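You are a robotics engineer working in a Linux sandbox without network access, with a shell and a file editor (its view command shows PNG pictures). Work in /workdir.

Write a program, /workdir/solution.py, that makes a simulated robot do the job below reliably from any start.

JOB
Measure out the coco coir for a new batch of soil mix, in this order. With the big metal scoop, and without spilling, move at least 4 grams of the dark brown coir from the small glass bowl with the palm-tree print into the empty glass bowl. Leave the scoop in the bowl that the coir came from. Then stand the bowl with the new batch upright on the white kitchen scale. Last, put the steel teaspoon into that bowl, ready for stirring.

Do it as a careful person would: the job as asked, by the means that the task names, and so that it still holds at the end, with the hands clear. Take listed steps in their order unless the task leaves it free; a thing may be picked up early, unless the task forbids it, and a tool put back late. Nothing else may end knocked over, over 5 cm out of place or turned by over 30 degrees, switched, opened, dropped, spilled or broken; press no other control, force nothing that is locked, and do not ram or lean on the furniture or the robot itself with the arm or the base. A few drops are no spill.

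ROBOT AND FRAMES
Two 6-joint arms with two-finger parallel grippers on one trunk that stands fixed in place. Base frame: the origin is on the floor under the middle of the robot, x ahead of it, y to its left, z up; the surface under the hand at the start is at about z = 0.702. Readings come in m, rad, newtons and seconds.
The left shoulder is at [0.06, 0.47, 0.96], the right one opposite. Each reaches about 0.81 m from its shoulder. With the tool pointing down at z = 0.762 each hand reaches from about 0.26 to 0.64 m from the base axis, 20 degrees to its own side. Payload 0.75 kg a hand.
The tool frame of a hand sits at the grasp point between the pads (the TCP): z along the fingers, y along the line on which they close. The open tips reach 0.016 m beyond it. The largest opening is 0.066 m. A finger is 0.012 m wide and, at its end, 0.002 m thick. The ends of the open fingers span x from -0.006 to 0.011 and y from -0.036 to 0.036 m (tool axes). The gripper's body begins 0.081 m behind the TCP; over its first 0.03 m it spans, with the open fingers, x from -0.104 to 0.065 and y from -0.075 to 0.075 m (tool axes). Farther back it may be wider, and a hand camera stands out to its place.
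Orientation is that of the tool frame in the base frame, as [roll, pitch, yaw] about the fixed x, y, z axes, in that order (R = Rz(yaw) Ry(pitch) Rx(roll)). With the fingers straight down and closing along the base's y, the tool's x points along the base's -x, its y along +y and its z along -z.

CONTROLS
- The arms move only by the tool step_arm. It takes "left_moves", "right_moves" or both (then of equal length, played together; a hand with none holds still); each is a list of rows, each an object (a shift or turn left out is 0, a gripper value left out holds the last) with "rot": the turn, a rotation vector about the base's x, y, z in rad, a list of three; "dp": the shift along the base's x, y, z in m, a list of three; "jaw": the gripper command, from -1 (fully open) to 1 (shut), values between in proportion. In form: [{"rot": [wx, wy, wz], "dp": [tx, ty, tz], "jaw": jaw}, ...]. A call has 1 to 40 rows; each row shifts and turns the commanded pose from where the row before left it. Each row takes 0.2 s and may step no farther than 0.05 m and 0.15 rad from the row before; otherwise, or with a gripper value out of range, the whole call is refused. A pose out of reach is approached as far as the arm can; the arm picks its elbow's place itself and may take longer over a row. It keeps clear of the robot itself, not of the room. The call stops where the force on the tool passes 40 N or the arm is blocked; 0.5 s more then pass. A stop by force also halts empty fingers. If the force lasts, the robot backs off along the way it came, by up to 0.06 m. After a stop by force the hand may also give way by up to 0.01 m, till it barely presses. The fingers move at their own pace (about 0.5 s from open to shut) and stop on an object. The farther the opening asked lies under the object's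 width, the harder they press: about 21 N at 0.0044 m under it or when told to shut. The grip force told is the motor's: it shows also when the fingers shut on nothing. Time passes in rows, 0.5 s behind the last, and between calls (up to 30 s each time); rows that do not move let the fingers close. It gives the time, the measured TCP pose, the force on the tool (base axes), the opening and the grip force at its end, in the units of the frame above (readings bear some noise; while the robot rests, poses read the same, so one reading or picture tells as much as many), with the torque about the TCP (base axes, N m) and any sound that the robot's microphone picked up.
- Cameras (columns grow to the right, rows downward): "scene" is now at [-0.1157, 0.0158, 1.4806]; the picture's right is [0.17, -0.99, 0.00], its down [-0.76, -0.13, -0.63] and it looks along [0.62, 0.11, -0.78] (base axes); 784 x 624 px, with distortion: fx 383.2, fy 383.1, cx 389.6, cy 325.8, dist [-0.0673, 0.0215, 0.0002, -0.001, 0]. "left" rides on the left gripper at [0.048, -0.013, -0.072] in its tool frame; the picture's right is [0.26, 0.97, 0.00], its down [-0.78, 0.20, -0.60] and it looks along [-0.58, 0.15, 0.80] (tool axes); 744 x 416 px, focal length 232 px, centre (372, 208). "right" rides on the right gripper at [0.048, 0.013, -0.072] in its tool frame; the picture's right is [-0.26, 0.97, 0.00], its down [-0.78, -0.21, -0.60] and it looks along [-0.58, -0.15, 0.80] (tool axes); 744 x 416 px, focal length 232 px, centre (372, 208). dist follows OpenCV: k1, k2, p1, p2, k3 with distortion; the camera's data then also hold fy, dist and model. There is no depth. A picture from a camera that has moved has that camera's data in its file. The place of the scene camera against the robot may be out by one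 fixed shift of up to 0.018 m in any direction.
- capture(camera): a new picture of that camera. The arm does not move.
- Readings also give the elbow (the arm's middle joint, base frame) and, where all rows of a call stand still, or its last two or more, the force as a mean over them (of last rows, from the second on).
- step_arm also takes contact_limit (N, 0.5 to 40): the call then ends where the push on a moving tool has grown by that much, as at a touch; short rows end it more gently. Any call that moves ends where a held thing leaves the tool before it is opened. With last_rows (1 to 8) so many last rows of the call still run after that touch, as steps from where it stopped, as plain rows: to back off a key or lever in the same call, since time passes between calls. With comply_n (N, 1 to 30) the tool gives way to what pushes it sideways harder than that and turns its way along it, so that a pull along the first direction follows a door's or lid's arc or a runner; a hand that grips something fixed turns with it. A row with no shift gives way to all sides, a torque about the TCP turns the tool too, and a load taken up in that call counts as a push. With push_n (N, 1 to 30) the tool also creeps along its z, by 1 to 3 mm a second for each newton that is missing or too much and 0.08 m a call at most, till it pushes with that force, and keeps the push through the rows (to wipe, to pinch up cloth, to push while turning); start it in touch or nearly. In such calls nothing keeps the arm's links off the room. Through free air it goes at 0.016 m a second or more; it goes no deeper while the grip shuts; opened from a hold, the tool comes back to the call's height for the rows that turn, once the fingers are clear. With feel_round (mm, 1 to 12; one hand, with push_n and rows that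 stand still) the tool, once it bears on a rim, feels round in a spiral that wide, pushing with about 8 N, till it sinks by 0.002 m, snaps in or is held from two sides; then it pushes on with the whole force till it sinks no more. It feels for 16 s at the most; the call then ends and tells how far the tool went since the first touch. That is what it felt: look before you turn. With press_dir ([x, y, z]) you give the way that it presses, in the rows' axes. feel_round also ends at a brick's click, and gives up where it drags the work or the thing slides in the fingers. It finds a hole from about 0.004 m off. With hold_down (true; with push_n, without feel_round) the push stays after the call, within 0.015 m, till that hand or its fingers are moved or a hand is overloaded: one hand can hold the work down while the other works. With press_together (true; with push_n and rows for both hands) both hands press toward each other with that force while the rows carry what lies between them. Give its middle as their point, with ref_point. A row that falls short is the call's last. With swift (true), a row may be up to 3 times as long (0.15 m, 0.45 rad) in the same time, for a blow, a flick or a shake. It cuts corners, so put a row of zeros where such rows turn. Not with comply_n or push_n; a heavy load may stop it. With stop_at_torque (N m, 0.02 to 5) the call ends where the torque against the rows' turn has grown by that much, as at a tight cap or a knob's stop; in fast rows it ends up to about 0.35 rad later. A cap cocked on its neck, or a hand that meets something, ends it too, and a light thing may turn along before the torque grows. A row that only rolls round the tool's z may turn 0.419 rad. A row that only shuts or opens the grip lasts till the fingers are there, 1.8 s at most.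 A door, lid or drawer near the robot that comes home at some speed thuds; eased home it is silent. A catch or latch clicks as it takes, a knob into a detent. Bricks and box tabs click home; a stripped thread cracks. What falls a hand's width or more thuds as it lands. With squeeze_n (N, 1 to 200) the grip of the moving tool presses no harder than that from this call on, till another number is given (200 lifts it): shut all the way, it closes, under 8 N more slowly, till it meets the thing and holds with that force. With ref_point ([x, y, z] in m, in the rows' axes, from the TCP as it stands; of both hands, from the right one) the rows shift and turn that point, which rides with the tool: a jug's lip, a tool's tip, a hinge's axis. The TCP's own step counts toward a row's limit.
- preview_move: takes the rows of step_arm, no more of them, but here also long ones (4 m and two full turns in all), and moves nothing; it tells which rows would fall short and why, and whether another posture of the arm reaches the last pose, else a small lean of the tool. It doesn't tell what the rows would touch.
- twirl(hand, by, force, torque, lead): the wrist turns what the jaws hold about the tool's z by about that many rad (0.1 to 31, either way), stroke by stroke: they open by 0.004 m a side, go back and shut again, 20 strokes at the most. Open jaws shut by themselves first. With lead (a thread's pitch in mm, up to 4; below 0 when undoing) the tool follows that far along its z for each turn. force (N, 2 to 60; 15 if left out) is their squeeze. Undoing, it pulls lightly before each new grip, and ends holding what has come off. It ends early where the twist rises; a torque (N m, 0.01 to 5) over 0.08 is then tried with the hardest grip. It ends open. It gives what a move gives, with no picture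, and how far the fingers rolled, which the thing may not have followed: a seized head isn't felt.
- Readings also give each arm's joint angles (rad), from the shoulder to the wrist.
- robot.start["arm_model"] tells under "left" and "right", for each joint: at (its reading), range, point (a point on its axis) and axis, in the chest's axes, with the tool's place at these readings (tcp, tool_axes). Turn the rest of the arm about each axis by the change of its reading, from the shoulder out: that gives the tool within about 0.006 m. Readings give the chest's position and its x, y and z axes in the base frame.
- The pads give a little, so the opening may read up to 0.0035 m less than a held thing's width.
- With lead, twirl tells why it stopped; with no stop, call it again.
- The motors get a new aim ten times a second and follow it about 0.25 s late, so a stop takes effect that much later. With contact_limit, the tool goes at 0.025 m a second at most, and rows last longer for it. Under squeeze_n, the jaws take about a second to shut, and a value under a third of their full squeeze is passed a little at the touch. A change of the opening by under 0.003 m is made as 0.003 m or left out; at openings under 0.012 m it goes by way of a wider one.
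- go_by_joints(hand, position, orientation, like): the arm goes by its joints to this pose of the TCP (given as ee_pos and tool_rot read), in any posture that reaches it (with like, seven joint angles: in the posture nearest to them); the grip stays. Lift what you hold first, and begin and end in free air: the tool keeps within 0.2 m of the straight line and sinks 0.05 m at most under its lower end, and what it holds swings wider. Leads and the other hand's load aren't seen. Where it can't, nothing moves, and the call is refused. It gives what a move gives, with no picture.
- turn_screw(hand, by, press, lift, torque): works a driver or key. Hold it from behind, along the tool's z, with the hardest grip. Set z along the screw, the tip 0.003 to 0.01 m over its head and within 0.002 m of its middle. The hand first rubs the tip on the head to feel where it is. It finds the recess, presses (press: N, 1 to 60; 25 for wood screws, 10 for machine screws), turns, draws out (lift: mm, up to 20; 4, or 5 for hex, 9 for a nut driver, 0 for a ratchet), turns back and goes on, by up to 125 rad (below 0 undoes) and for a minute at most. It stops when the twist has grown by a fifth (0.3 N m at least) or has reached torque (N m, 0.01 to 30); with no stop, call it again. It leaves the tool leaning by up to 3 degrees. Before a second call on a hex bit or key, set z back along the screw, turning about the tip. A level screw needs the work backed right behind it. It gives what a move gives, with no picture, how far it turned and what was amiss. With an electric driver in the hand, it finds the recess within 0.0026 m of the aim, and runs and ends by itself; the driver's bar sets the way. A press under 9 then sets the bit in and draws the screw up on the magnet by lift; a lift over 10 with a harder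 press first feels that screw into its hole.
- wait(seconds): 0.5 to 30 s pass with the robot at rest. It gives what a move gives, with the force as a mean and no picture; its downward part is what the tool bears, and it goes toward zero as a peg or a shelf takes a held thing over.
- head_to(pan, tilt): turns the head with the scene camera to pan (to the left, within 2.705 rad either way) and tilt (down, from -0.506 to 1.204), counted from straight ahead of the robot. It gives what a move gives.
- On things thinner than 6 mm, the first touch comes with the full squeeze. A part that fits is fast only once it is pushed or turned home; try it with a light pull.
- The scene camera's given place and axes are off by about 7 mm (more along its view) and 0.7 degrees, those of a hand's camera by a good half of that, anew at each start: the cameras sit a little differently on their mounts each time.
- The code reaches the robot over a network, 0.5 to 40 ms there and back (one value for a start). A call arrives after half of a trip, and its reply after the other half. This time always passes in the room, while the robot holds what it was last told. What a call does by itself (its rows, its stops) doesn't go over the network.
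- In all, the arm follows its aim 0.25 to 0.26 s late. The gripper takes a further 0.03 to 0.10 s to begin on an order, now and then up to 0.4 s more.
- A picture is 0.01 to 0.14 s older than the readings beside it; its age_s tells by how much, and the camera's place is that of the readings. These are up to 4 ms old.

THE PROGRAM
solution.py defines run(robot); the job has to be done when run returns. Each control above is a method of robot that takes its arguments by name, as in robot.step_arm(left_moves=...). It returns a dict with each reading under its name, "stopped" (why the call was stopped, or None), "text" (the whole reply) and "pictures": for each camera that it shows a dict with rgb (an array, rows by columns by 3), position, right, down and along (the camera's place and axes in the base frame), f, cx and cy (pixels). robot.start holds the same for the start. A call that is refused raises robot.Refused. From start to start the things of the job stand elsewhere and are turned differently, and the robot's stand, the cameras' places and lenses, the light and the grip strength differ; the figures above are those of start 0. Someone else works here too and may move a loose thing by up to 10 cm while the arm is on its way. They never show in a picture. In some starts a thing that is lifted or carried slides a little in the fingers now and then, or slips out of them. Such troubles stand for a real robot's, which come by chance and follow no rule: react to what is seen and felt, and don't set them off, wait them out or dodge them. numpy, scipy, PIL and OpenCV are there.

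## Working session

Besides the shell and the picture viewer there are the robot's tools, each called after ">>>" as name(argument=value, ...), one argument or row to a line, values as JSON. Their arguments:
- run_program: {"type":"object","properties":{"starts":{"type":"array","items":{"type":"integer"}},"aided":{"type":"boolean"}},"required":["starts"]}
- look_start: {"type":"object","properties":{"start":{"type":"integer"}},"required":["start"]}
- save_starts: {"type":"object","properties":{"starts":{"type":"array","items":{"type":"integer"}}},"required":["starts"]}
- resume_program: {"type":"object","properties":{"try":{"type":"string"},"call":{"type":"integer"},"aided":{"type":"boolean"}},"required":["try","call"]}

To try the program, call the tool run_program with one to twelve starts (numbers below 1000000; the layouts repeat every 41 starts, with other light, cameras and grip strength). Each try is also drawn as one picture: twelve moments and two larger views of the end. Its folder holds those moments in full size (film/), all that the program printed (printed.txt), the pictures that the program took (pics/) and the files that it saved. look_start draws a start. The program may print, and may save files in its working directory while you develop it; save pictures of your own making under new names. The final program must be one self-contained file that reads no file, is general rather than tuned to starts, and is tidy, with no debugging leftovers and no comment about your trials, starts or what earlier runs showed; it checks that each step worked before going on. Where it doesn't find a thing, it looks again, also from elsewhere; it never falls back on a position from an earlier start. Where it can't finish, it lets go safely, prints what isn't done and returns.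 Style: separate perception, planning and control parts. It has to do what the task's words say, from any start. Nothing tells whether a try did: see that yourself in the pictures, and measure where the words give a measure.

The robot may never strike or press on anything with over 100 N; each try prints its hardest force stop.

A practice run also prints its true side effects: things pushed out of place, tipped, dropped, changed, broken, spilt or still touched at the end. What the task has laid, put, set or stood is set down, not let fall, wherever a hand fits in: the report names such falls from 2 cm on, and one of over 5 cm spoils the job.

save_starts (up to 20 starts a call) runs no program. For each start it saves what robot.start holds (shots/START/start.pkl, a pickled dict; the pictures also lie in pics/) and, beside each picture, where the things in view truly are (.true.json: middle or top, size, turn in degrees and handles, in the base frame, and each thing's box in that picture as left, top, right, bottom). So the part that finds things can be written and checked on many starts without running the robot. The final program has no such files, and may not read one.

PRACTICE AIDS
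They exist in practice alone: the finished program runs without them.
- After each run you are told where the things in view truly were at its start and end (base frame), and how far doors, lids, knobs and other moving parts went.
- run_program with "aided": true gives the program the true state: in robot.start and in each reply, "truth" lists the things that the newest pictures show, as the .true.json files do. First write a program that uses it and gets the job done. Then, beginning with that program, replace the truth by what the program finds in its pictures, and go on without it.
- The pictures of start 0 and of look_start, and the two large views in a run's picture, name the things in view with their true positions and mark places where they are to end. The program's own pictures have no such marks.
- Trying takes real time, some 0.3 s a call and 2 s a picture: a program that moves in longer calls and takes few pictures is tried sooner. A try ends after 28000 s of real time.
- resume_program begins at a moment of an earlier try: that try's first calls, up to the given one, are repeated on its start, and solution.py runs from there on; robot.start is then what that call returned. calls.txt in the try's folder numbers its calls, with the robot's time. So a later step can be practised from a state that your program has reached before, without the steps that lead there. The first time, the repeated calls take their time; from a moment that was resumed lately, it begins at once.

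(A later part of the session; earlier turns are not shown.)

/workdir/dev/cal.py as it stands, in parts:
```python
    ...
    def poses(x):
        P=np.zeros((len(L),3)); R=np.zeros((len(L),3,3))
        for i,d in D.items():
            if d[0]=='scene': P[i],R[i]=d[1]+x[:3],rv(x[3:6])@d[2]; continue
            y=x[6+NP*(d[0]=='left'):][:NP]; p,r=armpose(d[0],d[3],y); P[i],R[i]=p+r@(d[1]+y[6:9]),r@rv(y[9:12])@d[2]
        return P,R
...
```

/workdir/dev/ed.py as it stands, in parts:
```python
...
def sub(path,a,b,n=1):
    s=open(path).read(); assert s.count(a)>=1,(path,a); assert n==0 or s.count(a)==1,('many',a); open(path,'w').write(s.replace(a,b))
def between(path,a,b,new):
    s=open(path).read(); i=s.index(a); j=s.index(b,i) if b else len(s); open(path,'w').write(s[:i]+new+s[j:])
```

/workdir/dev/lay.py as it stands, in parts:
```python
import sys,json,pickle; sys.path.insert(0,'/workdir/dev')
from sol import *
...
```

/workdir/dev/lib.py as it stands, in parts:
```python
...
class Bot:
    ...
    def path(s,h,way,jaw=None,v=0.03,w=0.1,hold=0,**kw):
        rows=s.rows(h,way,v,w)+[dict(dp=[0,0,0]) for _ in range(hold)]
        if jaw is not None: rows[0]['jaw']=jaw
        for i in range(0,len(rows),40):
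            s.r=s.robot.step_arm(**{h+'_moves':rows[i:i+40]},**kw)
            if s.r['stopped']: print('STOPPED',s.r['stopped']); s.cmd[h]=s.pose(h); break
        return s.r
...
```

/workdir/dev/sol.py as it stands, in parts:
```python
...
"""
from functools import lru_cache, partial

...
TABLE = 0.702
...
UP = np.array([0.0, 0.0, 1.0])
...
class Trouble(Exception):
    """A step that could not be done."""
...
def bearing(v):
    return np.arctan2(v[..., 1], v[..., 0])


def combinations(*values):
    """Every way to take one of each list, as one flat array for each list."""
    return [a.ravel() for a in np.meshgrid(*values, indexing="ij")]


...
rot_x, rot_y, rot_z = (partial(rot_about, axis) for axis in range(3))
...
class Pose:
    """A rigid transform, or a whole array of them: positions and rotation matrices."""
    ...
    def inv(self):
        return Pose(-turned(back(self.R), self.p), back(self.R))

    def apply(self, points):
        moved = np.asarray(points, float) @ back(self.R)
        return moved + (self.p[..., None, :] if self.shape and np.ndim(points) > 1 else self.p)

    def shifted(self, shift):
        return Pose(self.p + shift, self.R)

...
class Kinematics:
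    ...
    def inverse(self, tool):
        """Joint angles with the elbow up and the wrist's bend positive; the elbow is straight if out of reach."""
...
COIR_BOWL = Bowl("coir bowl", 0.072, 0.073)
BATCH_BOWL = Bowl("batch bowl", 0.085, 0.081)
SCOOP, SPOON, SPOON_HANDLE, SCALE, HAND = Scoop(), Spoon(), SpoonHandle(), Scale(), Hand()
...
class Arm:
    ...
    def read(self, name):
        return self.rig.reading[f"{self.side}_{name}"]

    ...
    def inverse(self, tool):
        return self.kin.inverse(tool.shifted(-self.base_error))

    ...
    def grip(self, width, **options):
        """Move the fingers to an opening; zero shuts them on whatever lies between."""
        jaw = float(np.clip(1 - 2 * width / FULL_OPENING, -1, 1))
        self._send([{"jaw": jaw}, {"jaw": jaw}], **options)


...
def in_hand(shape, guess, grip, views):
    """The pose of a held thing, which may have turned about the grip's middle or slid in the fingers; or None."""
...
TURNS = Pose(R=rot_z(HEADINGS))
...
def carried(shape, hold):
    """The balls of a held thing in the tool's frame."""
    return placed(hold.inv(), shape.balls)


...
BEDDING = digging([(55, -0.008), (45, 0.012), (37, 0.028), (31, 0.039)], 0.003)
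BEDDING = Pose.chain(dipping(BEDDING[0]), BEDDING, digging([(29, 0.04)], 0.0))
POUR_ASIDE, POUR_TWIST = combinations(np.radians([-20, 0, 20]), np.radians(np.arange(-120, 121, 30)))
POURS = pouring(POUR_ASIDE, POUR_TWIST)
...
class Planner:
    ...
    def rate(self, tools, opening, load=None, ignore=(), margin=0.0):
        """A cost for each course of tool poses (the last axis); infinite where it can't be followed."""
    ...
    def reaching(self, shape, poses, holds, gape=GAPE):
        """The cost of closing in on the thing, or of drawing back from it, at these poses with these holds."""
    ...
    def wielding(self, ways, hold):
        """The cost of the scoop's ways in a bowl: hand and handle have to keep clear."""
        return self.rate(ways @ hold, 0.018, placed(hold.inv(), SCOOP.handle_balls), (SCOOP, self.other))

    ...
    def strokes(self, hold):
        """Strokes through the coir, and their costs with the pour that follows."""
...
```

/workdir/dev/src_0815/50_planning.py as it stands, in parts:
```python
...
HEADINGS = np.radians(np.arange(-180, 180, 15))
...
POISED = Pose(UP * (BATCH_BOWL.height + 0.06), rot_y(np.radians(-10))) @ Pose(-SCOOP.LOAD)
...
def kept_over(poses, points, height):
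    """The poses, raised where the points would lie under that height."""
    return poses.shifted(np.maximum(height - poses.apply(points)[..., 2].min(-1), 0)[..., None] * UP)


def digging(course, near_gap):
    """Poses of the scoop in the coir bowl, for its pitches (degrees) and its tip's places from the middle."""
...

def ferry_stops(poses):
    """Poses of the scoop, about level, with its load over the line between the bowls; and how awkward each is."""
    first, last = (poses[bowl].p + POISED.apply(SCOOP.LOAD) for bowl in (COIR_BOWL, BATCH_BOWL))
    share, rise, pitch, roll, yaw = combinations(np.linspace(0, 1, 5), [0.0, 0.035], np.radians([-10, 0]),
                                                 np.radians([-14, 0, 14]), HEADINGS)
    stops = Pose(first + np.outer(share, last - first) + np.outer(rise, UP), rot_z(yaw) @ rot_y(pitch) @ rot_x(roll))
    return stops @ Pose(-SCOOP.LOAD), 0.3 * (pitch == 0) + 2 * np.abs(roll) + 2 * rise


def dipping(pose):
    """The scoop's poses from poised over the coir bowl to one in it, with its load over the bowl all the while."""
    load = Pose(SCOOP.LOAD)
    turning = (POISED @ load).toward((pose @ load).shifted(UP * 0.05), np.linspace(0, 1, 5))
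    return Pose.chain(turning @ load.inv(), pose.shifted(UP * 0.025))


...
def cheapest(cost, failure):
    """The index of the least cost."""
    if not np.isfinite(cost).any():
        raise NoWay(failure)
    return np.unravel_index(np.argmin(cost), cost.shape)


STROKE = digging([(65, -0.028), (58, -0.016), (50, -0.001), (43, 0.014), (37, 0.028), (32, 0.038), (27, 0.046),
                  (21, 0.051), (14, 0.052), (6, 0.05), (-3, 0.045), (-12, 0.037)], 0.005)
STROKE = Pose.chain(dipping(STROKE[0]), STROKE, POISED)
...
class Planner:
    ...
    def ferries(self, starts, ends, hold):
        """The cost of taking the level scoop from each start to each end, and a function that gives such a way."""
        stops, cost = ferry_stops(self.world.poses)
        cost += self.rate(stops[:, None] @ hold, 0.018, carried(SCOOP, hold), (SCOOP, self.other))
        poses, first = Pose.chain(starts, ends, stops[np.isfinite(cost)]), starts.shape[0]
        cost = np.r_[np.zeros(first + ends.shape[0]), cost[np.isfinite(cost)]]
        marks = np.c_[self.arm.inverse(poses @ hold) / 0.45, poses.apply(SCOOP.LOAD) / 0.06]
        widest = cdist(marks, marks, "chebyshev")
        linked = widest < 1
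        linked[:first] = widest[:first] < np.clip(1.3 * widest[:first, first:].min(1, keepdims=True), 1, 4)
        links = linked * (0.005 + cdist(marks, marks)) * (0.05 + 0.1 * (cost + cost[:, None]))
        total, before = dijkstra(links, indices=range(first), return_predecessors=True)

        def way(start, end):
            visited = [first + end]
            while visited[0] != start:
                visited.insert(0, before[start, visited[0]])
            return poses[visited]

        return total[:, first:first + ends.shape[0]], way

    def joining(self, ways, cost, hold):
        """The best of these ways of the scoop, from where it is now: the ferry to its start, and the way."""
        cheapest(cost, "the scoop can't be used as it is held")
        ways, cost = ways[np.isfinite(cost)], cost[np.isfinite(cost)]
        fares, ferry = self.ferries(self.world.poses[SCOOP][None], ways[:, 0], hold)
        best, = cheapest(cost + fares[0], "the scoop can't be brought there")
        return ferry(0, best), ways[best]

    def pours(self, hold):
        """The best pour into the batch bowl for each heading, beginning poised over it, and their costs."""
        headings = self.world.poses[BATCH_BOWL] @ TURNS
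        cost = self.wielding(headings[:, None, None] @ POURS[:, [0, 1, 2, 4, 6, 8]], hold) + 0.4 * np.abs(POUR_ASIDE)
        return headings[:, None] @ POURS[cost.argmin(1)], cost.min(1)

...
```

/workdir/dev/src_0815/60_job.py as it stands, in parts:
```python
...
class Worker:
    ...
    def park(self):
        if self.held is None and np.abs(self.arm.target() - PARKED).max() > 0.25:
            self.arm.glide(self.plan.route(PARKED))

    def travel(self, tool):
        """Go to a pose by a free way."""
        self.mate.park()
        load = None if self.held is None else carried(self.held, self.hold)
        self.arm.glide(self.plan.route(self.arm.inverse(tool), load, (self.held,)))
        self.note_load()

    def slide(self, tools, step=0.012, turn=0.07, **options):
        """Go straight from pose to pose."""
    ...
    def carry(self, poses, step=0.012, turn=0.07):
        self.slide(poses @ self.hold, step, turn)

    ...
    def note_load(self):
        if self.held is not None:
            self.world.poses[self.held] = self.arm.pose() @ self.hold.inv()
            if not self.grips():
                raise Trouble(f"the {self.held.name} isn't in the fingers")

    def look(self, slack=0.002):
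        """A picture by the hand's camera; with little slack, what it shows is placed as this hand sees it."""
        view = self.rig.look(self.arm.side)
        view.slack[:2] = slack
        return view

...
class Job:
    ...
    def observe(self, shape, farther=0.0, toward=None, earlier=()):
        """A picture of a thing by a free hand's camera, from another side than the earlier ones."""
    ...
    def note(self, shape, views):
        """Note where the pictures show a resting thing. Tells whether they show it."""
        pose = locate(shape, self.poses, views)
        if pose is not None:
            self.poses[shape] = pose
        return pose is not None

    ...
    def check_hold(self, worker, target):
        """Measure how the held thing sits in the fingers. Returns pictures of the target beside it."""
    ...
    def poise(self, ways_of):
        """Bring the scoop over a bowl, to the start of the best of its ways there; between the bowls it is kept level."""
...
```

```bash
cd /workdir && cat src/15_shapes.py; cat dev/ed.py dev/build.sh dev/trace.py dev/truth.py; cat dev/t4.py
```

```text
# =============================================================================
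# Shapes
#
# Each tells how far points lie from it, gives balls (x, y, z, radius) that cover it, and its outline
# as an eye sees it: points, their tangents, and the side on which the picture shows more of its CUE.
# =============================================================================

def balls(points, radius):
    points = np.reshape(points, (-1, 3))
    return np.c_[points, np.broadcast_to(radius, len(points))]


def block(low, high, radius):
    """Balls that fill a box."""
    axes = [np.linspace(a + radius, b - radius, int((b - a - 2 * radius) / (1.5 * radius)) + 2)
            for a, b in zip(low, high)]
    return balls(np.column_stack(combinations(*axes)), radius)


def placed(pose, cover):
    return balls(pose.apply(cover[:, :3]), cover[:, 3])


def ball_distance(points, cover):
    nearest = np.full(points.shape[:-1], np.inf)
    for *middle, radius in cover:
        nearest = np.minimum(nearest, np.linalg.norm(points - middle, axis=-1) - radius)
    return nearest


def box_distance(points, low, high):
    beyond = np.maximum(np.asarray(low) - points, points - np.asarray(high))
    return np.linalg.norm(np.maximum(beyond, 0), axis=-1) + np.minimum(beyond.max(-1), 0)


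def ring(radius, height, count):
    return heading(np.arange(count) * 2 * np.pi / count) * radius + UP * height


def contour(corners, count):
    """Points at even steps along a line that has the thing on its left, with tangents and inward directions."""
    length = np.r_[0, np.cumsum(np.linalg.norm(np.diff(corners, axis=0), axis=1))]
    ends = np.column_stack([np.interp(np.linspace(0, length[-1], count + 1), length, c) for c in np.transpose(corners)])
    tangents = unit(np.diff(ends, axis=0))
    return np.array([(ends[1:] + ends[:-1]) / 2, tangents, np.cross(UP, tangents)])


def edge_line(stations):
    """The upper edge of a utensil, from its rear end round its tip and back."""
    return np.r_[stations[:, :3] * [1, -1, 1], stations[::-1, :3]]


class Bowl:
    """A round glass bowl; its frame lies under the middle of its foot."""

    WALL, FLOOR, REACH = 0.0035, 0.006, 0.09
    CUE, EDGES = "dark", {"dark": 1.0}

    def __init__(self, name, radius, height):
        self.name, self.radius, self.height = name, radius, height
        self.MIDDLE = UP * height * 0.7
        self.radii = radius * np.array([0.55, 0.76, 0.86, 0.945, 1.0])
        self.levels = height * np.array([0.0, 0.27, 0.48, 0.685, 1.0])
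        self.hull = np.concatenate([ring(r, z, 24) for r, z in zip(self.radii, self.levels)])
        self.balls = balls(self.hull, 0.0)
        r, z = np.meshgrid(np.arange(300) / 1000, np.arange(300) / 1000, indexing="ij")
        outer = np.interp(z, self.levels, self.radii)
        glass = (z <= height) & (r <= outer) & ((r >= outer - self.WALL) | (z <= self.FLOOR))
        self.table = ndimage.distance_transform_edt(~glass) / 1000

    def distance(self, points):
        r, z = np.hypot(points[..., 0], points[..., 1]), points[..., 2]
        return self.table[tuple(np.clip(v * 1000 + 0.5, 0, 299).astype(int) for v in (r, z))]

    def covers(self, point):
        return np.hypot(*point[:2]) < 0.7 * self.radius

    def outline(self, eye):
        """The rim; the glass under it looks dark."""
        outward = ring(1.0, 0.0, 96)
        wall = -UP - 0.18 * outward
        facing = (np.cross(np.cross(UP, outward), wall) * (eye - UP * self.height - self.radius * outward)).sum(1) < 0
        points = outward * (self.radius - np.where(facing, 0.003, 0.0))[:, None] + UP * self.height
        return points, np.cross(UP, outward), wall

    def lift(self, points, gap):
        """How far the points have to rise to lie that gap clear of the bowl."""
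        r = np.hypot(points[..., 0], points[..., 1])
        inside = np.interp(r + self.WALL + gap, self.radii, self.levels)
        surface = np.where(r < self.radius + gap, np.maximum(inside, self.FLOOR), 0.0)
        return (surface + gap - points[..., 2]).max(-1)


class Scoop:
    """The scoop; its frame lies where the handle meets the pan, x to the tip, z up."""

    name = "scoop"
    # Along the pan: x, half its width, the height of its rim and that of its keel.
    STATIONS = np.array([[0, 35.5, 10.5, -22.5], [40, 37.4, 10.7, -23.3], [70, 37.6, 10.0, -24.0],
                         [86, 37.3, 6.6, -24.0], [105, 35.6, -1.3, -23.3], [114, 31.0, -5.5, -22.5],
                         [121, 24.8, -9.2, -21.5], [128, 13.0, -16.0, -20.0], [131, 0.5, -18.9, -19.0]]) / 1000
    TIP = np.array([0.131, 0.0, -0.019])
    MIDDLE = np.array([0.02, 0.0, 0.0])
    LOAD = np.array([0.105, 0.0, -0.005])
    GRIP = np.array([-0.025, 0.0, 0.0])
    # Along the handle: x and its radius.
    HANDLE = np.array([[-91, 0], [-89.5, 5], [-86, 8], [-80, 9.8], [-68, 10.5], [-50, 9.3], [-35, 7.9], [-20, 7.5],
                       [-5, 8]]) / 1000
    LYING = Pose([0, 0, 0.0225])
    FACE = np.column_stack(combinations(np.linspace(0.02, 0.1, 6), [-0.015, 0, 0.015], [-0.01]))
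    REACH, CUE, EDGES = 0.14, "grey", {"grey": 1.0, "dark": 0.6}

    def __init__(self):
        stations = np.r_[np.arange(0, 0.12, 0.004), np.arange(0.12, 0.131, 0.002), 0.131]
        self.hull = np.concatenate([self.section(x, 13) for x in stations])
        self.handle_balls = balls(np.linspace([-0.08, 0, 0], [-0.01, 0, 0], 6), 0.01)
        self.balls = np.r_[balls([self.section(x, 7) for x in np.linspace(0, 0.13, 9)], 0.0), self.handle_balls]
        rim = edge_line(self.STATIONS)
        self.rim = np.concatenate([contour(rim, 72), contour(rim[[-1, 0]], 18)], 1)
        self.handle = contour(edge_line(np.c_[self.HANDLE[::-1] * [1, -1], 0 * self.HANDLE[:, 0]]), 40)

    def outline(self, eye):
        """The pan's rim, and the handle's sides as they face the eye."""
        return np.concatenate([self.rim, self.handle @ rot_x(np.arctan2(-eye[1], eye[2])).T], 1)

    def section(self, x, count):
        """Points across the pan, from rim to rim."""
        width, rim, keel = (np.interp(x, self.STATIONS[:, 0], column) for column in self.STATIONS.T[1:])
        radius = (width**2 + (rim - keel)**2) / (2 * (rim - keel))
        angle = np.linspace(-1, 1, count) * np.arctan2(width, radius - rim + keel)
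        return np.c_[np.full(count, x), radius * np.sin(angle), keel + radius * (1 - np.cos(angle))]

    def distance(self, points):
        return np.minimum(box_distance(points, [0, -0.037, -0.024], [0.13, 0.037, 0.011]),
                          box_distance(points, [-0.09, -0.008, -0.008], [0, 0.008, 0.008]))


class Spoon:
    """The teaspoon; its frame lies on the table under its middle, x to its bowl."""

    name = "teaspoon"
    # Along it: x, half its width, the height of its edge and that of its underside.
    STATIONS = np.array([[-70, 1.5, 2, 0], [-65, 4, 2.5, 0.5], [-45, 3.7, 5, 3], [-18, 2.8, 9, 7], [10, 2, 13, 11],
                         [23, 2.5, 13, 11], [29, 8, 11, 6], [37, 13, 9.5, 1.5], [47, 14.5, 8.5, 0],
                         [58, 12, 8, 1], [66, 7, 8, 4], [70, 1, 8, 7]]) / 1000
    MIDDLE = np.array([0.0, 0.0, 0.007])
    GRIP = np.array([-0.005, 0.0, 0.01])
    LYING = Pose()
    TIP = np.array([0.07, 0.0, 0.007])
    FACE = STATIONS[1:-1, :3] * [1, 0, 1]
    REACH, CUE, EDGES = 0.08, "grey", {"grey": 1.0}

    def __init__(self):
        x = np.linspace(-0.07, 0.07, 57)
        width, edge, keel = (np.interp(x, self.STATIONS[:, 0], column) for column in self.STATIONS.T[1:])
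        self.hull = np.r_[np.c_[x, width, edge], np.c_[x, -width, edge], np.c_[x, 0 * x, keel]]
        self.balls = balls(self.hull[::4], 0.0)
        self.edge = contour(edge_line(self.STATIONS), 90)

    def outline(self, eye):
        return self.edge

    def distance(self, points):
        return box_distance(points, [-0.07, -0.012, 0], [0.07, 0.012, 0.013])


class SpoonHandle(Spoon):
    """What shows of the teaspoon in a bowl: its handle, darker than the ground."""

    CUE, EDGES = "dark", {"dark": 1.0, "grey": 1.0}

    def outline(self, eye):
        return self.edge[:, self.edge[0, :, 0] < 0.02]


class Scale:
    """The kitchen scale; its frame lies under its middle, x from the display to the pan."""

    name = "scale"
    HALF = np.array([0.11, 0.085])
    MIDDLE = np.array([0.0, 0.0, 0.018])
    PAN = np.array([0.018, 0.0, 0.018])
    FACE = np.column_stack(combinations(np.linspace(-0.1, 0.1, 6), np.linspace(-0.075, 0.075, 5), [0.018]))
    REACH, CUE, EDGES = 0.145, "grey", {"grey": 1.0}

    def __init__(self):
        turn = np.radians(np.r_[0:91:30, 90:181:30, 180:271:30, 270:361:30])
        middles = np.repeat([[1, 1], [-1, 1], [-1, -1], [1, -1]], 4, 0) * (self.HALF - 0.016)
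        corners = np.c_[middles, np.full(16, 0.017)] + 0.016 * heading(turn)
        self.edge = contour(np.r_[corners, corners[:1]], 100)
        self.hull = np.r_[corners, corners * [1, 1, 0]]

    def outline(self, eye):
        """The upper edge; the lower one where the side faces the eye."""
        points, tangents, inward = self.edge
        return points - 0.013 * np.outer(((eye - points) * inward).sum(1) < 0, UP), tangents, inward

    def covers(self, point):
        return (np.abs(point[:2]) < self.HALF).all()

    def distance(self, points):
        return box_distance(points, [*-self.HALF, 0], [*self.HALF, self.PAN[2]])


class Hand:
    """The gripper, in the tool's frame."""

    # Along a finger: z, its radius there, and x of the two balls that cover it.
    FINGER = np.array([[12, 3, -3, 8], [3, 4.5, -2, 8], [-10, 6.5, -2, 10], [-25, 10, -2, 13],
                       [-45, 14, -3, 22], [-65, 18, -3, 22]]) / 1000
    BODY = np.r_[block([-0.04, -0.08, -0.14], [0.045, 0.08, -0.078], 0.022),
                 block([-0.11, -0.027, -0.13], [-0.03, 0.027, -0.076], 0.018),
                 balls([[0.045, 0, -0.088]], 0.026), balls([[0, 0, -0.16], [0, 0, -0.2]], 0.045)]
    BULK = np.array([[0, 0, -0.03, 0.05], [0, 0.04, -0.1, 0.06], [0, -0.04, -0.1, 0.06],
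                     [-0.07, 0, -0.1, 0.05], [0, 0, -0.18, 0.055]])

    def wedges(self, opening):
        """Corners whose hull covers each finger as the hand's own camera sees it."""
        corners = np.array([[x, y + opening / 2, z] for z, front, rear, thick in
                            [(0.017, 0.012, -0.007, 0.004), (-0.025, 0.022, -0.013, 0.017), (-0.064, 0.015, -0.02, 0.08)]
                            for x in (front, rear) for y in (-0.0005, thick)])
        return corners, corners * [1, -1, 1]

    def tips(self, opening):
        return np.column_stack(combinations([-0.006, 0.011], np.array([-1, 1]) * (opening / 2 + 0.002), [0.016]))

    def fingers(self, opening):
        return np.array([[x, side * (opening / 2 + radius), z, radius]
                         for side in (1, -1) for z, radius, *across in self.FINGER for x in across])


COIR_BOWL = Bowl("coir bowl", 0.072, 0.073)
BATCH_BOWL = Bowl("batch bowl", 0.085, 0.081)
SCOOP, SPOON, SPOON_HANDLE, SCALE, HAND = Scoop(), Spoon(), SpoonHandle(), Scale(), Hand()
import re
G,S,C,K,P_,L,J=['/workdir/src/'+f for f in ('10_geometry.py','15_shapes.py','20_control.py','30_calibration.py','40_perception.py','50_planning.py','60_job.py')]
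def sub(path,a,b,n=1):
    s=open(path).read(); assert s.count(a)>=1,(path,a); assert n==0 or s.count(a)==1,('many',a); open(path,'w').write(s.replace(a,b))
def between(path,a,b,new):
    s=open(path).read(); i=s.index(a); j=s.index(b,i) if b else len(s); open(path,'w').write(s[:i]+new+s[j:])
#!/bin/bash
# [REPLAY="run,n"] build.sh [experiment files]  -> solution.py ; also dev/sol.py for offline use
cd /workdir
R=None; [ -n "$REPLAY" ] && R="('${REPLAY%,*}',${REPLAY#*,})"
{ cat src/*.py dev/harness.py; echo "REPLAY=$R"; [ -n "$1" ] && cat "$@"; } > dev/sol.py
if [ -n "$1" ]; then cp dev/sol.py solution.py; else cat src/*.py > solution.py; fi
python3 -m py_compile solution.py
# logging around the job
def _fmt(T): return 'None' if T is None else f"{np.round(T.p*1000).astype(int)} ypr{np.round(Rotation.from_matrix(T.R).as_euler('ZYX',degrees=True)).astype(int)}"
def _traced(cls,name,after=None):
    f=getattr(cls,name)
    def g(self,*a,**k):
        rob=self.rig.robot; sh=[x.name for x in a if hasattr(x,'name')]
        P(f"[{rob.n} v{len(VIEWS)} t{self.rig.reading['clock']:.0f}]",name,*sh)
        r=f(self,*a,**k)
        if after: after(self,r,*a)
        return r
    setattr(cls,name,g)
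def _held(job,r,w,*a):
    t=job.rig.robot.truth.get(NAMES[w.held]); P('   held',w.held.name,'open',round(w.arm.opening(),4),'F',np.round(w.arm.read('contact_force'),0),'hold',_fmt(w.hold),(t['centre'],t['tilt']) if t else '')
for _n in ('survey','inspect','take','move_load','fill','leave_scoop','weigh','add_spoon'): _traced(Job,_n)
_traced(Job,'grams_in_batch',lambda job,r:(P('   grams',r),print(f'g={r:.1f}',end=' ')))
_attempt=Job.attempt
def _att(s,a):
    r=_attempt(s,a)
    if isinstance(r,Exception): P('   TROUBLE',s.rig.robot.n,r); print('T:',s.rig.robot.n,str(r)[:70])
    return r
Job.attempt=_att
_traced(Job,'grasp',lambda job,r,w,sh,hold,*a:P('   ->',w.arm.side,'open',w.arm.opening(),'planned',_fmt(hold),'err',(w.hold.p-hold.p)*1000)); _traced(Job,'check_hold',_held); _traced(Worker,'release')
FITS=[]; _refine=refine; _last=[]
def refine(*a,**k):
    r=_refine(*a,**k); _last.append(r); return r
def _logged(name):
    f=globals()[name]
    def g(shape,*a):
        _last.clear(); views=a[-1]; before=a[0].get(shape) if isinstance(a[0],dict) else a[0]; t0=_time.process_time()
        args=[{s.name:(T.p,T.R) for s,T in x.items()} if isinstance(x,dict) else (x.p,x.R) for x in a[:-1]]
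        r=f(shape,*a); ids=[VIEWS.index(v) for v in views]
        FITS.append((name,shape.name,args,ids,None if r is None else (r.p,r.R)))
        own=[e for p,e in _last if r is not None and np.linalg.norm(p.p-r.p)<1e-9]; far=[e for p,e in _last if len(e) and (r is None or np.linalg.norm(p.apply(shape.MIDDLE)-r.apply(shape.MIDDLE))>0.03)]
        ev=lambda es:(lambda e:f'{e.mean():.2f}/{len(e)}')(max(es,key=lambda e:(e-0.15).sum())) if es else '-'
        mv='' if r is None or before is None else f"moved {np.round((r.apply(shape.MIDDLE)-before.apply(shape.MIDDLE))*1000).astype(int)} {np.degrees(before.gap(r)[1]):.0f}deg"
        P(f'   #{len(FITS)-1} {name} {shape.name} v{ids[0]}-{ids[-1]} {_fmt(r)} ev {ev(own)} other {ev(far)} {mv} {_time.process_time()-t0:.1f}s')
        return r
    globals()[name]=g
for _n in ('find','locate','in_hand'): _logged(_n)
_take0=Spy._take
def _take(s,r):
    for t in r.get('truth') or []:
        o=s.truth.get(t['name'])
        if o and 'centre' in t and 'button' not in t['name'] and 'tumbler' not in t['name'] and (np.abs(np.array(o['centre'])-t['centre']).max()>0.003 or o.get('tilt')!=t.get('tilt')) and not any(w.held and NAMES[w.held]==t['name'] for w in (JOB[0].workers if JOB else [])):
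            P('   MOVED',s.n+1,t['name'],o['centre'],o['yaw'],'->',t['centre'],t['yaw'],'tilt',t['tilt'])
    _take0(s,r)
Spy._take=_take
JOB=[]; _init=Job.__init__
def _job_init(s,robot): _init(s,robot); JOB[:]=[s]
Job.__init__=_job_init
_run=run
def run(robot):
    robot=Spy(robot,REPLAY)
    try: _run(robot)
    except Exception: P(_tb.format_exc()); print(_tb.format_exc()[-400:])
    finally:
        import resource; P('peak MB',resource.getrusage(resource.RUSAGE_SELF).ru_maxrss//1024,'cpu',round(_time.process_time())); dump(robot,FITS)
# truth in place of perception
NAMES={SCOOP:'flour scoop',SPOON:'teaspoon',SCALE:'kitchen scale',COIR_BOWL:'small palm-print bowl',BATCH_BOWL:'medium palm-print bowl'}
def true_pose(shape,T,guess=None):
    t=T[NAMES[shape]]; c=np.array(t['centre']); yaw=np.radians(t['yaw'])
    if shape is SCOOP:
        if t['tilt']<4: return Pose(np.r_[c[:2],c[2]+0.001],rot_z(yaw+np.pi))@Pose([-0.02,0,0],rot_x(np.radians(-10.2)))
        d=unit(c-t['handles'][0]); R=rot_z(bearing(d))@rot_y(-np.arcsin(d[2])+0.06)
        return Pose(c,R)@Pose([-0.02,0,0.001])
    if shape is SPOON and t['tilt']>10 and t.get('handles'):
        d=unit(c-t['handles'][0]); return Pose(c,rot_z(bearing(d))@rot_y(-np.arcsin(d[2])))@Pose([0,0,-0.007])
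    if shape is SPOON: return Pose(c-UP*0.007,rot_z(yaw))
    if shape is SCALE: return Pose(np.r_[c[:2],TABLE],rot_z(yaw+np.pi/2))
    return Pose(np.r_[c[:2],t['foot_top_z'][0]],np.eye(3) if guess is None else rot_z(bearing(guess.R[:,0])))
from lay import *
import time,pickle
for i in (map(int,sys.argv[1:]) if sys.argv[1:] else range(41)):
    rig,w,T=layout(i); park(rig); R,L=planners(rig,w); t0=time.time()
    if 'teaspoon' in T: w.poses[SPOON]=flat(T['teaspoon'])
    msg=f"{i:2d} {w.poses[BATCH_BOWL].p[:2]} "
    try:
      for n in range(3):
        side,hold,sk,way=plan_pick([R],SCOOP,Planner.scoop_use); msg+='W' if hold.p[0]>0 else 'n'
        if way is None: break
        w.poses[SCOOP]=way[-1]
    except Trouble as e: print(msg,e); continue
    msg=msg.ljust(22)+f"{angles(hold)} {time.time()-t0:2.0f}s "
    for droop,roll in ((0,0),(6,4),(12,4),(20,0),(10,-10)):
        h=Pose(hold.p)@Pose(R=rot_x(np.radians(roll))@rot_y(np.radians(-droop)))@Pose(R=hold.R)
        st,c=R.strokes(h); b=R.beddings(h)[1].min(); msg+=f"| {c.min():4.1f} b{b:4.1f}"
    print(msg,flush=True)
```

```bash
cd /workdir && cp -r src dev/src_0830 && cat > /tmp/e1.py <<'EOF'
import sys; sys.path.insert(0,'/workdir/dev')
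from ed import *
sub(G,"from functools import lru_cache, partial","from contextlib import suppress\nfrom functools import lru_cache, partial")
sub(L,"""STROKE = digging([(65, -0.028), (58, -0.016), (50, -0.001), (43, 0.014), (37, 0.028), (32, 0.038), (27, 0.046),
                  (21, 0.051), (14, 0.052), (6, 0.05), (-3, 0.045), (-12, 0.037)], 0.005)""",
"""STROKE = digging([(65, -0.028), (58, -0.016), (50, -0.001), (43, 0.014), (37, 0.028), (33, 0.032), (27, 0.031),
                  (19, 0.029), (12, 0.028), (4, 0.028), (-4, 0.028), (-12, 0.03)], 0.005)""")
between(L,"def ferry_stops(poses):","def dipping(pose):",'''def ferry_stops(poses):
    """Poses of the scoop, about level, with its load over the line between the bowls; and how awkward each is."""
    first, last = (poses[bowl].p + POISED.apply(SCOOP.LOAD) for bowl in (COIR_BOWL, BATCH_BOWL))
    share, rise, pitch, roll, yaw = combinations(np.linspace(0, 1, 5), [0.0, 0.035], np.radians([-12, 0, 14]),
                                                 np.radians([-14, 0, 14]), HEADINGS)
    stops = Pose(first + np.outer(share, last - first) + np.outer(rise, UP), rot_z(yaw) @ rot_y(pitch) @ rot_x(roll))
    low_over_rims = (rise == 0) & (share % 1 > 0)
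    return stops @ Pose(-SCOOP.LOAD), 9 * (pitch + 0.21)**2 + 2 * np.abs(roll) + 0.4 * low_over_rims


''')
between(L,"        marks = np.c_[self.arm.inverse(poses @ hold)","        links = linked",'''        loads = poses.apply(SCOOP.LOAD)
        marks = np.c_[self.arm.inverse(poses @ hold) / 0.45, loads / 0.06]
        widest = cdist(marks, marks, "chebyshev")
        linked = widest < 1
        widest = np.where(cdist(loads[:first, :2], loads[:, :2]) < 0.06, widest[:first], np.inf)
        linked[:first] = widest < np.clip(1.3 * widest[:, first:].min(1, keepdims=True), 1, 4)
''')
between(L,"    def joining(self, ways, cost, hold):","    def pours(self, hold):",'''    def joining(self, ways, cost, hold):
        """The best of these ways of the scoop, from where it is now: the ferry to it, and the rest of the way.

        The ferry begins by rising over the rims. Where the scoop can't be held level, a way is joined later on.
        """
        start = kept_over(self.world.poses[SCOOP], SCOOP.hull, TABLE + BATCH_BOWL.height + 0.02)
        index, entry = np.nonzero(np.isfinite(cost))
        cheapest(cost, "the scoop can't be used as it is held")
        fares, ferry = self.ferries(start[None], ways[index, entry], hold)
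        best, = cheapest(cost[index, entry] + fares[0], "the scoop can't be brought there")
        return ferry(0, best), ways[index[best], entry[best]:]

''')
EOF
grep -n "def \|wielding" src/50_planning.py | sed -n 1,70p | grep -n wielding; cat dev/lay.py | head -60
```

```text
28:283:    def wielding(self, ways, hold):
33:319:        cost = self.wielding(headings[:, None, None] @ POURS[:, [0, 1, 2, 4, 6, 8]], hold) + 0.4 * np.abs(POUR_ASIDE)
35:325:        cost = self.wielding(strokes, hold)
38:340:        cost = self.wielding(ways, hold) + self.reaching(SCOOP, ways[:, -1], hold)
import sys,json,pickle; sys.path.insert(0,'/workdir/dev')
from sol import *
class Cyl:
    def __init__(s,r,h): s.r=r; s.h=h
    def distance(s,p):
        a=np.hypot(p[...,0],p[...,1])-s.r; b=p[...,2]-s.h
        return np.hypot(np.maximum(a,0),np.maximum(b,0))+np.minimum(np.maximum(a,b),0)
def truth(i):
    T={}
    for c in ['scene','left','right']:
        for t in json.load(open(f'/workdir/shots/{i}/pics/000_{c}.true.json'))['things']: T.setdefault(t['name'],t)
    return T
def flat(t,dyaw=0): return Pose(np.r_[t['centre'][:2],TABLE],rot_z(np.radians(t['yaw']+dyaw)))
class FakeRobot:
    def __init__(s,i): s.start=pickle.load(open(f'/workdir/shots/{i}/start.pkl','rb'))
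def layout(i):
    T=truth(i); rig=Rig(FakeRobot(i)); w=World()
    if not all(n in T for n in('flour scoop','small palm-print bowl','medium palm-print bowl','kitchen scale')): return None
    w.poses[COIR_BOWL]=flat(T['small palm-print bowl'],90); w.poses[BATCH_BOWL]=flat(T['medium palm-print bowl'],90)
    w.poses[SCALE]=flat(T['kitchen scale'],90); w.poses[SCOOP]=flat(T['flour scoop'],180)@Pose([-0.02,0,0.022])
    w.poses[Cyl(0.048,0.085)]=w.poses[COIR_BOWL].shifted([0.035,-0.2,0]); w.poses[Cyl(0.14,0.226)]=w.poses[COIR_BOWL].shifted([0.23,-0.15,0])
    w.poses[Cyl(0.072,0.073)]=w.poses[BATCH_BOWL].shifted([0.24,0.245,0]); w.poses[Cyl(0.114,0.113)]=w.poses[BATCH_BOWL].shifted([0.43,-0.055,0])
    return rig,w,T
def planners(rig,w): return [Planner(rig.arms[a],rig.arms[b],w) for a,b in (SIDES,SIDES[::-1])]
def park(rig):
    r=dict(rig.reading)
    for s,a in rig.arms.items():
        t=a.kin.forward(PARKED); r[s+'_ee_pos']=t.p; r[s+'_tool_rot']=Rotation.from_matrix(t.R).as_euler('xyz')
    rig.reading=r
    for a in rig.arms.values(): a.anchor()
def angles(h):
    z=h.R[:,2]; return f"lean {np.degrees(np.arcsin(z[0])):3.0f} roll {np.degrees(np.arctan2(z[1],-z[2])):3.0f} flip {int(h.R[0,0]<0)}"
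```

```bash
cd /workdir && python3 - <<'EOF'
s=open('/tmp/e1.py').read()
i=s.index('between(L,"    def joining')
s=s[:i]+'''between(L,"    def joining(self, ways, cost, hold):","    def pours(self, hold):",\'\'\'    def joining(self, ways, cost, hold):
        """The best of these ways of the scoop, from where it is now: the ferry to its start, over the rims, and the way."""
        cheapest(cost, "the scoop can't be used as it is held")
        ways, cost = ways[np.isfinite(cost)], cost[np.isfinite(cost)]
        start = kept_over(self.world.poses[SCOOP], SCOOP.hull, TABLE + BATCH_BOWL.height + 0.02)
        fares, ferry = self.ferries(start[None], ways[:, 0], hold)
        best, = cheapest(cost + fares[0], "the scoop can't be brought there")
        return ferry(0, best), ways[best]

\'\'\')
sub(L,"def gape_for(askew):",\'\'\'def entered(ways, skipped):
    """The ways as they are and, for a scoop that can't be held level, without their first poses; and a cost for that."""
    late = ways[:, np.maximum(np.arange(ways.shape[1]), skipped)]
    return Pose(np.r_[ways.p, late.p], np.r_[ways.R, late.R]), np.repeat([0.0, 0.6], ways.shape[0])


def gape_for(askew):\'\'\')
between(L,"    def pours(self, hold):","    def strokes(self, hold):",\'\'\'    def pours(self, hold):
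        """The best pours into the batch bowl for each heading, beginning poised over it, and their costs."""
        headings = self.world.poses[BATCH_BOWL] @ TURNS
        cost = self.wielding(headings[:, None, None] @ POURS[:, [1, 2, 4, 6, 8]], hold) + 0.4 * np.abs(POUR_ASIDE)
        ways, late = entered(headings[:, None] @ POURS[cost.argmin(1)], 1)
        return ways, self.wielding(ways, hold) + late + 0.4 * np.abs(np.tile(POUR_ASIDE[cost.argmin(1)], 2))

\'\'\')
sub(L,"""        ways = (self.world.poses[COIR_BOWL] @ TURNS)[:, None] @ BEDDING
        cost = self.wielding(ways, hold) + self.reaching(SCOOP, ways[:, -1], hold)
        if next_hold:
            return ways, cost + 3 * np.minimum(self.strokes(next_hold)[1], 3)
""","""        ways, cost = entered((self.world.poses[COIR_BOWL] @ TURNS)[:, None] @ BEDDING, 2)
        cost += self.wielding(ways, hold) + self.reaching(SCOOP, ways[:, -1], hold)
        if next_hold:
            return ways, cost + 3 * np.tile(np.minimum(self.strokes(next_hold)[1], 3), 2)
""")
sub(L,"""combinations(HEADINGS[::2], np.radians([40, 55, 70, 85]), HEADINGS[::2],
                                                       [0.0, 0.06, 0.14], [0.25, 0.45])""","""combinations(HEADINGS[::2], np.radians([28, 40, 55, 70, 85]), HEADINGS[::2],
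                                                       [0.0, 0.06, 0.14, 0.25], [0.25, 0.45])""")
sub(L,"    def view(self, points,",\'\'\'    def rising(self, tool, load, ignore):
        """The tool's pose raised by a hand's width, or as far as the arm gets straight up."""
        stages = tool.shifted(np.outer([0.03, 0.06, 0.09, 0.12], UP))
        free = np.isfinite(self.rate(stages[:, None], 0.018, load, ignore))
        return stages[max(np.logical_and.accumulate(free).sum() - 1, 0)]

    def view(self, points,\'\'\')

# job
sub(J,"""        views = [self.observe(shape, toward=aside - UP)]
        views.append(self.observe(target, earlier=views))
        worker.mate.park()
        views += [worker.look(0.0005), self.rig.look("scene")]
        if shape is not SPOON:
            pose = in_hand(shape, worker.arm.pose() @ worker.hold.inv(), worker.arm.pose(), views)
            if pose is None:
                raise Trouble(f"the {shape.name} isn't seen in the hand")
            worker.hold = pose.inv() @ worker.arm.pose()
        worker.note_load()
""","""        views, sides = [], []
        for _ in range(2):
            for thing, toward in ((shape, aside - UP), (target, None)):
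                with suppress(NoWay):
                    sides.append(self.observe(thing, toward=toward, earlier=sides))
            worker.mate.park()
            views = sides + [worker.look(0.0005), self.rig.look("scene")]
            pose = worker.arm.pose() @ worker.hold.inv()
            pose = pose if shape is SPOON else in_hand(shape, pose, worker.arm.pose(), views)
            if pose:
                break
        else:
            raise Trouble(f"the {shape.name} isn't seen in the hand")
        worker.hold = pose.inv() @ worker.arm.pose()
        worker.note_load()
""")
sub(J,"        views, sides = [], []\\n","        sides = []\\n")
sub(J,"""        worker.arm.grip(gape)
        worker.travel(""","""        self.world.failed_grips.append(self.poses[shape] @ askew @ hold)
        worker.arm.grip(gape)
        worker.travel(""")
sub(J,"""        self.world.failed_grips.append(self.poses[shape] @ askew @ hold)
        worker.slide(course[1])""","""        worker.slide(course[1])""")
sub(J,"""            worker.carry(worker.origin.shifted(UP * 0.03))
""","""            worker.slide(worker.plan.rising(worker.arm.pose(), carried(shape, worker.hold), (shape, worker.mate.arm)))
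""")
sub(J,"""        for _ in range(4):
            way = approach()
""","""        self.note(target, self.check_hold(worker, target))
        for _ in range(4):
            way = approach()
""")
sub(J,"""        self.note(SCALE, self.check_hold(worker, SCALE))
""","")
sub(J,"worker.carry(ferry[1:], 0.008, 0.04)","worker.carry(ferry, 0.008, 0.04)")
sub(J,"""        worker.carry(stroke[:5], 0.01, 0.07)
""","""        worker.carry(stroke[:5], 0.01, 0.07)
        worker.origin = self.poses[COIR_BOWL] @ Pose(R=rot_z(bearing(stroke[-1].R[:, 0]) - bearing(self.poses[COIR_BOWL].R[:, 0]))) @ BEDDING[-1]
""")
sub(J,"""        self.poise(worker.plan.strokes)

""","""        self.check_hold(worker, BATCH_BOWL)
        self.poise(worker.plan.beddings)

""")
'''
open('/tmp/e1.py','w').write(s)
EOF
python3 /tmp/e1.py && sed -n '/def line_up/,/def bring_bowl/p' src/60_job.py
```

```text
    def line_up(self, worker, target, approach):
        """Approach a target till it and the hold are seen to be as planned. Returns the rest of the way."""
        self.note(target, self.check_hold(worker, target))
        for _ in range(4):
            way = approach()
            hold, way = worker.hold, self.poses[target].inv() @ way
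            if self.stayed(target, self.check_hold(worker, target)) and hold.gap(worker.hold)[1] < 0.2:
                way = self.poses[target] @ way
                worker.carry(way[0], 0.008, 0.04)
                worker.arm.settle()
                return way[1:]
        raise Trouble(f"the {worker.held.name} can't be lined up with the {target.name}")

    def poise(self, ways_of):
        """Bring the scoop over a bowl, to the start of the best of its ways there; between the bowls it is kept level."""
        worker = self.right
        ways, cost = ways_of(worker.hold)
        if self.world.scoop_over_bowls():
            ferry, way = worker.plan.joining(ways, cost, worker.hold)
            worker.carry(ferry, 0.008, 0.04)
        else:
            way = ways[cheapest(cost, "the scoop can't be brought over the bowl")]
            worker.travel(way[0] @ worker.hold)
        return way

    def move_load(self):
        """One stroke through the coir, one pour, and back over the coir bowl."""
        worker = self.right
        stroke = self.line_up(worker, COIR_BOWL, partial(self.poise, worker.plan.strokes))
        worker.carry(stroke[:5], 0.01, 0.07)
        worker.origin = self.poses[COIR_BOWL] @ Pose(R=rot_z(bearing(stroke[-1].R[:, 0]) - bearing(self.poses[COIR_BOWL].R[:, 0]))) @ BEDDING[-1]
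        worker.carry(stroke[5:], 0.005, 0.04)
        pour = self.line_up(worker, BATCH_BOWL, partial(self.poise, worker.plan.pours))
        poised = self.poses[SCOOP]
        self.loads += 1
        worker.carry(pour, 0.006, 0.05)
        self.rig.robot.wait(seconds=1.0)
        worker.carry(Pose.chain(pour[::-1], poised), 0.012, 0.1)
        self.check_hold(worker, BATCH_BOWL)
        self.poise(worker.plan.beddings)

    def lay_scoop(self, next_hold=None):
        """Lay the held scoop into the coir bowl."""
        worker = self.right
        beddings = partial(worker.plan.beddings, next_hold=next_hold)
        worker.carry(self.line_up(worker, COIR_BOWL, partial(self.poise, beddings)), 0.007, 0.06)
        worker.release()

    def bring_bowl(self):
```

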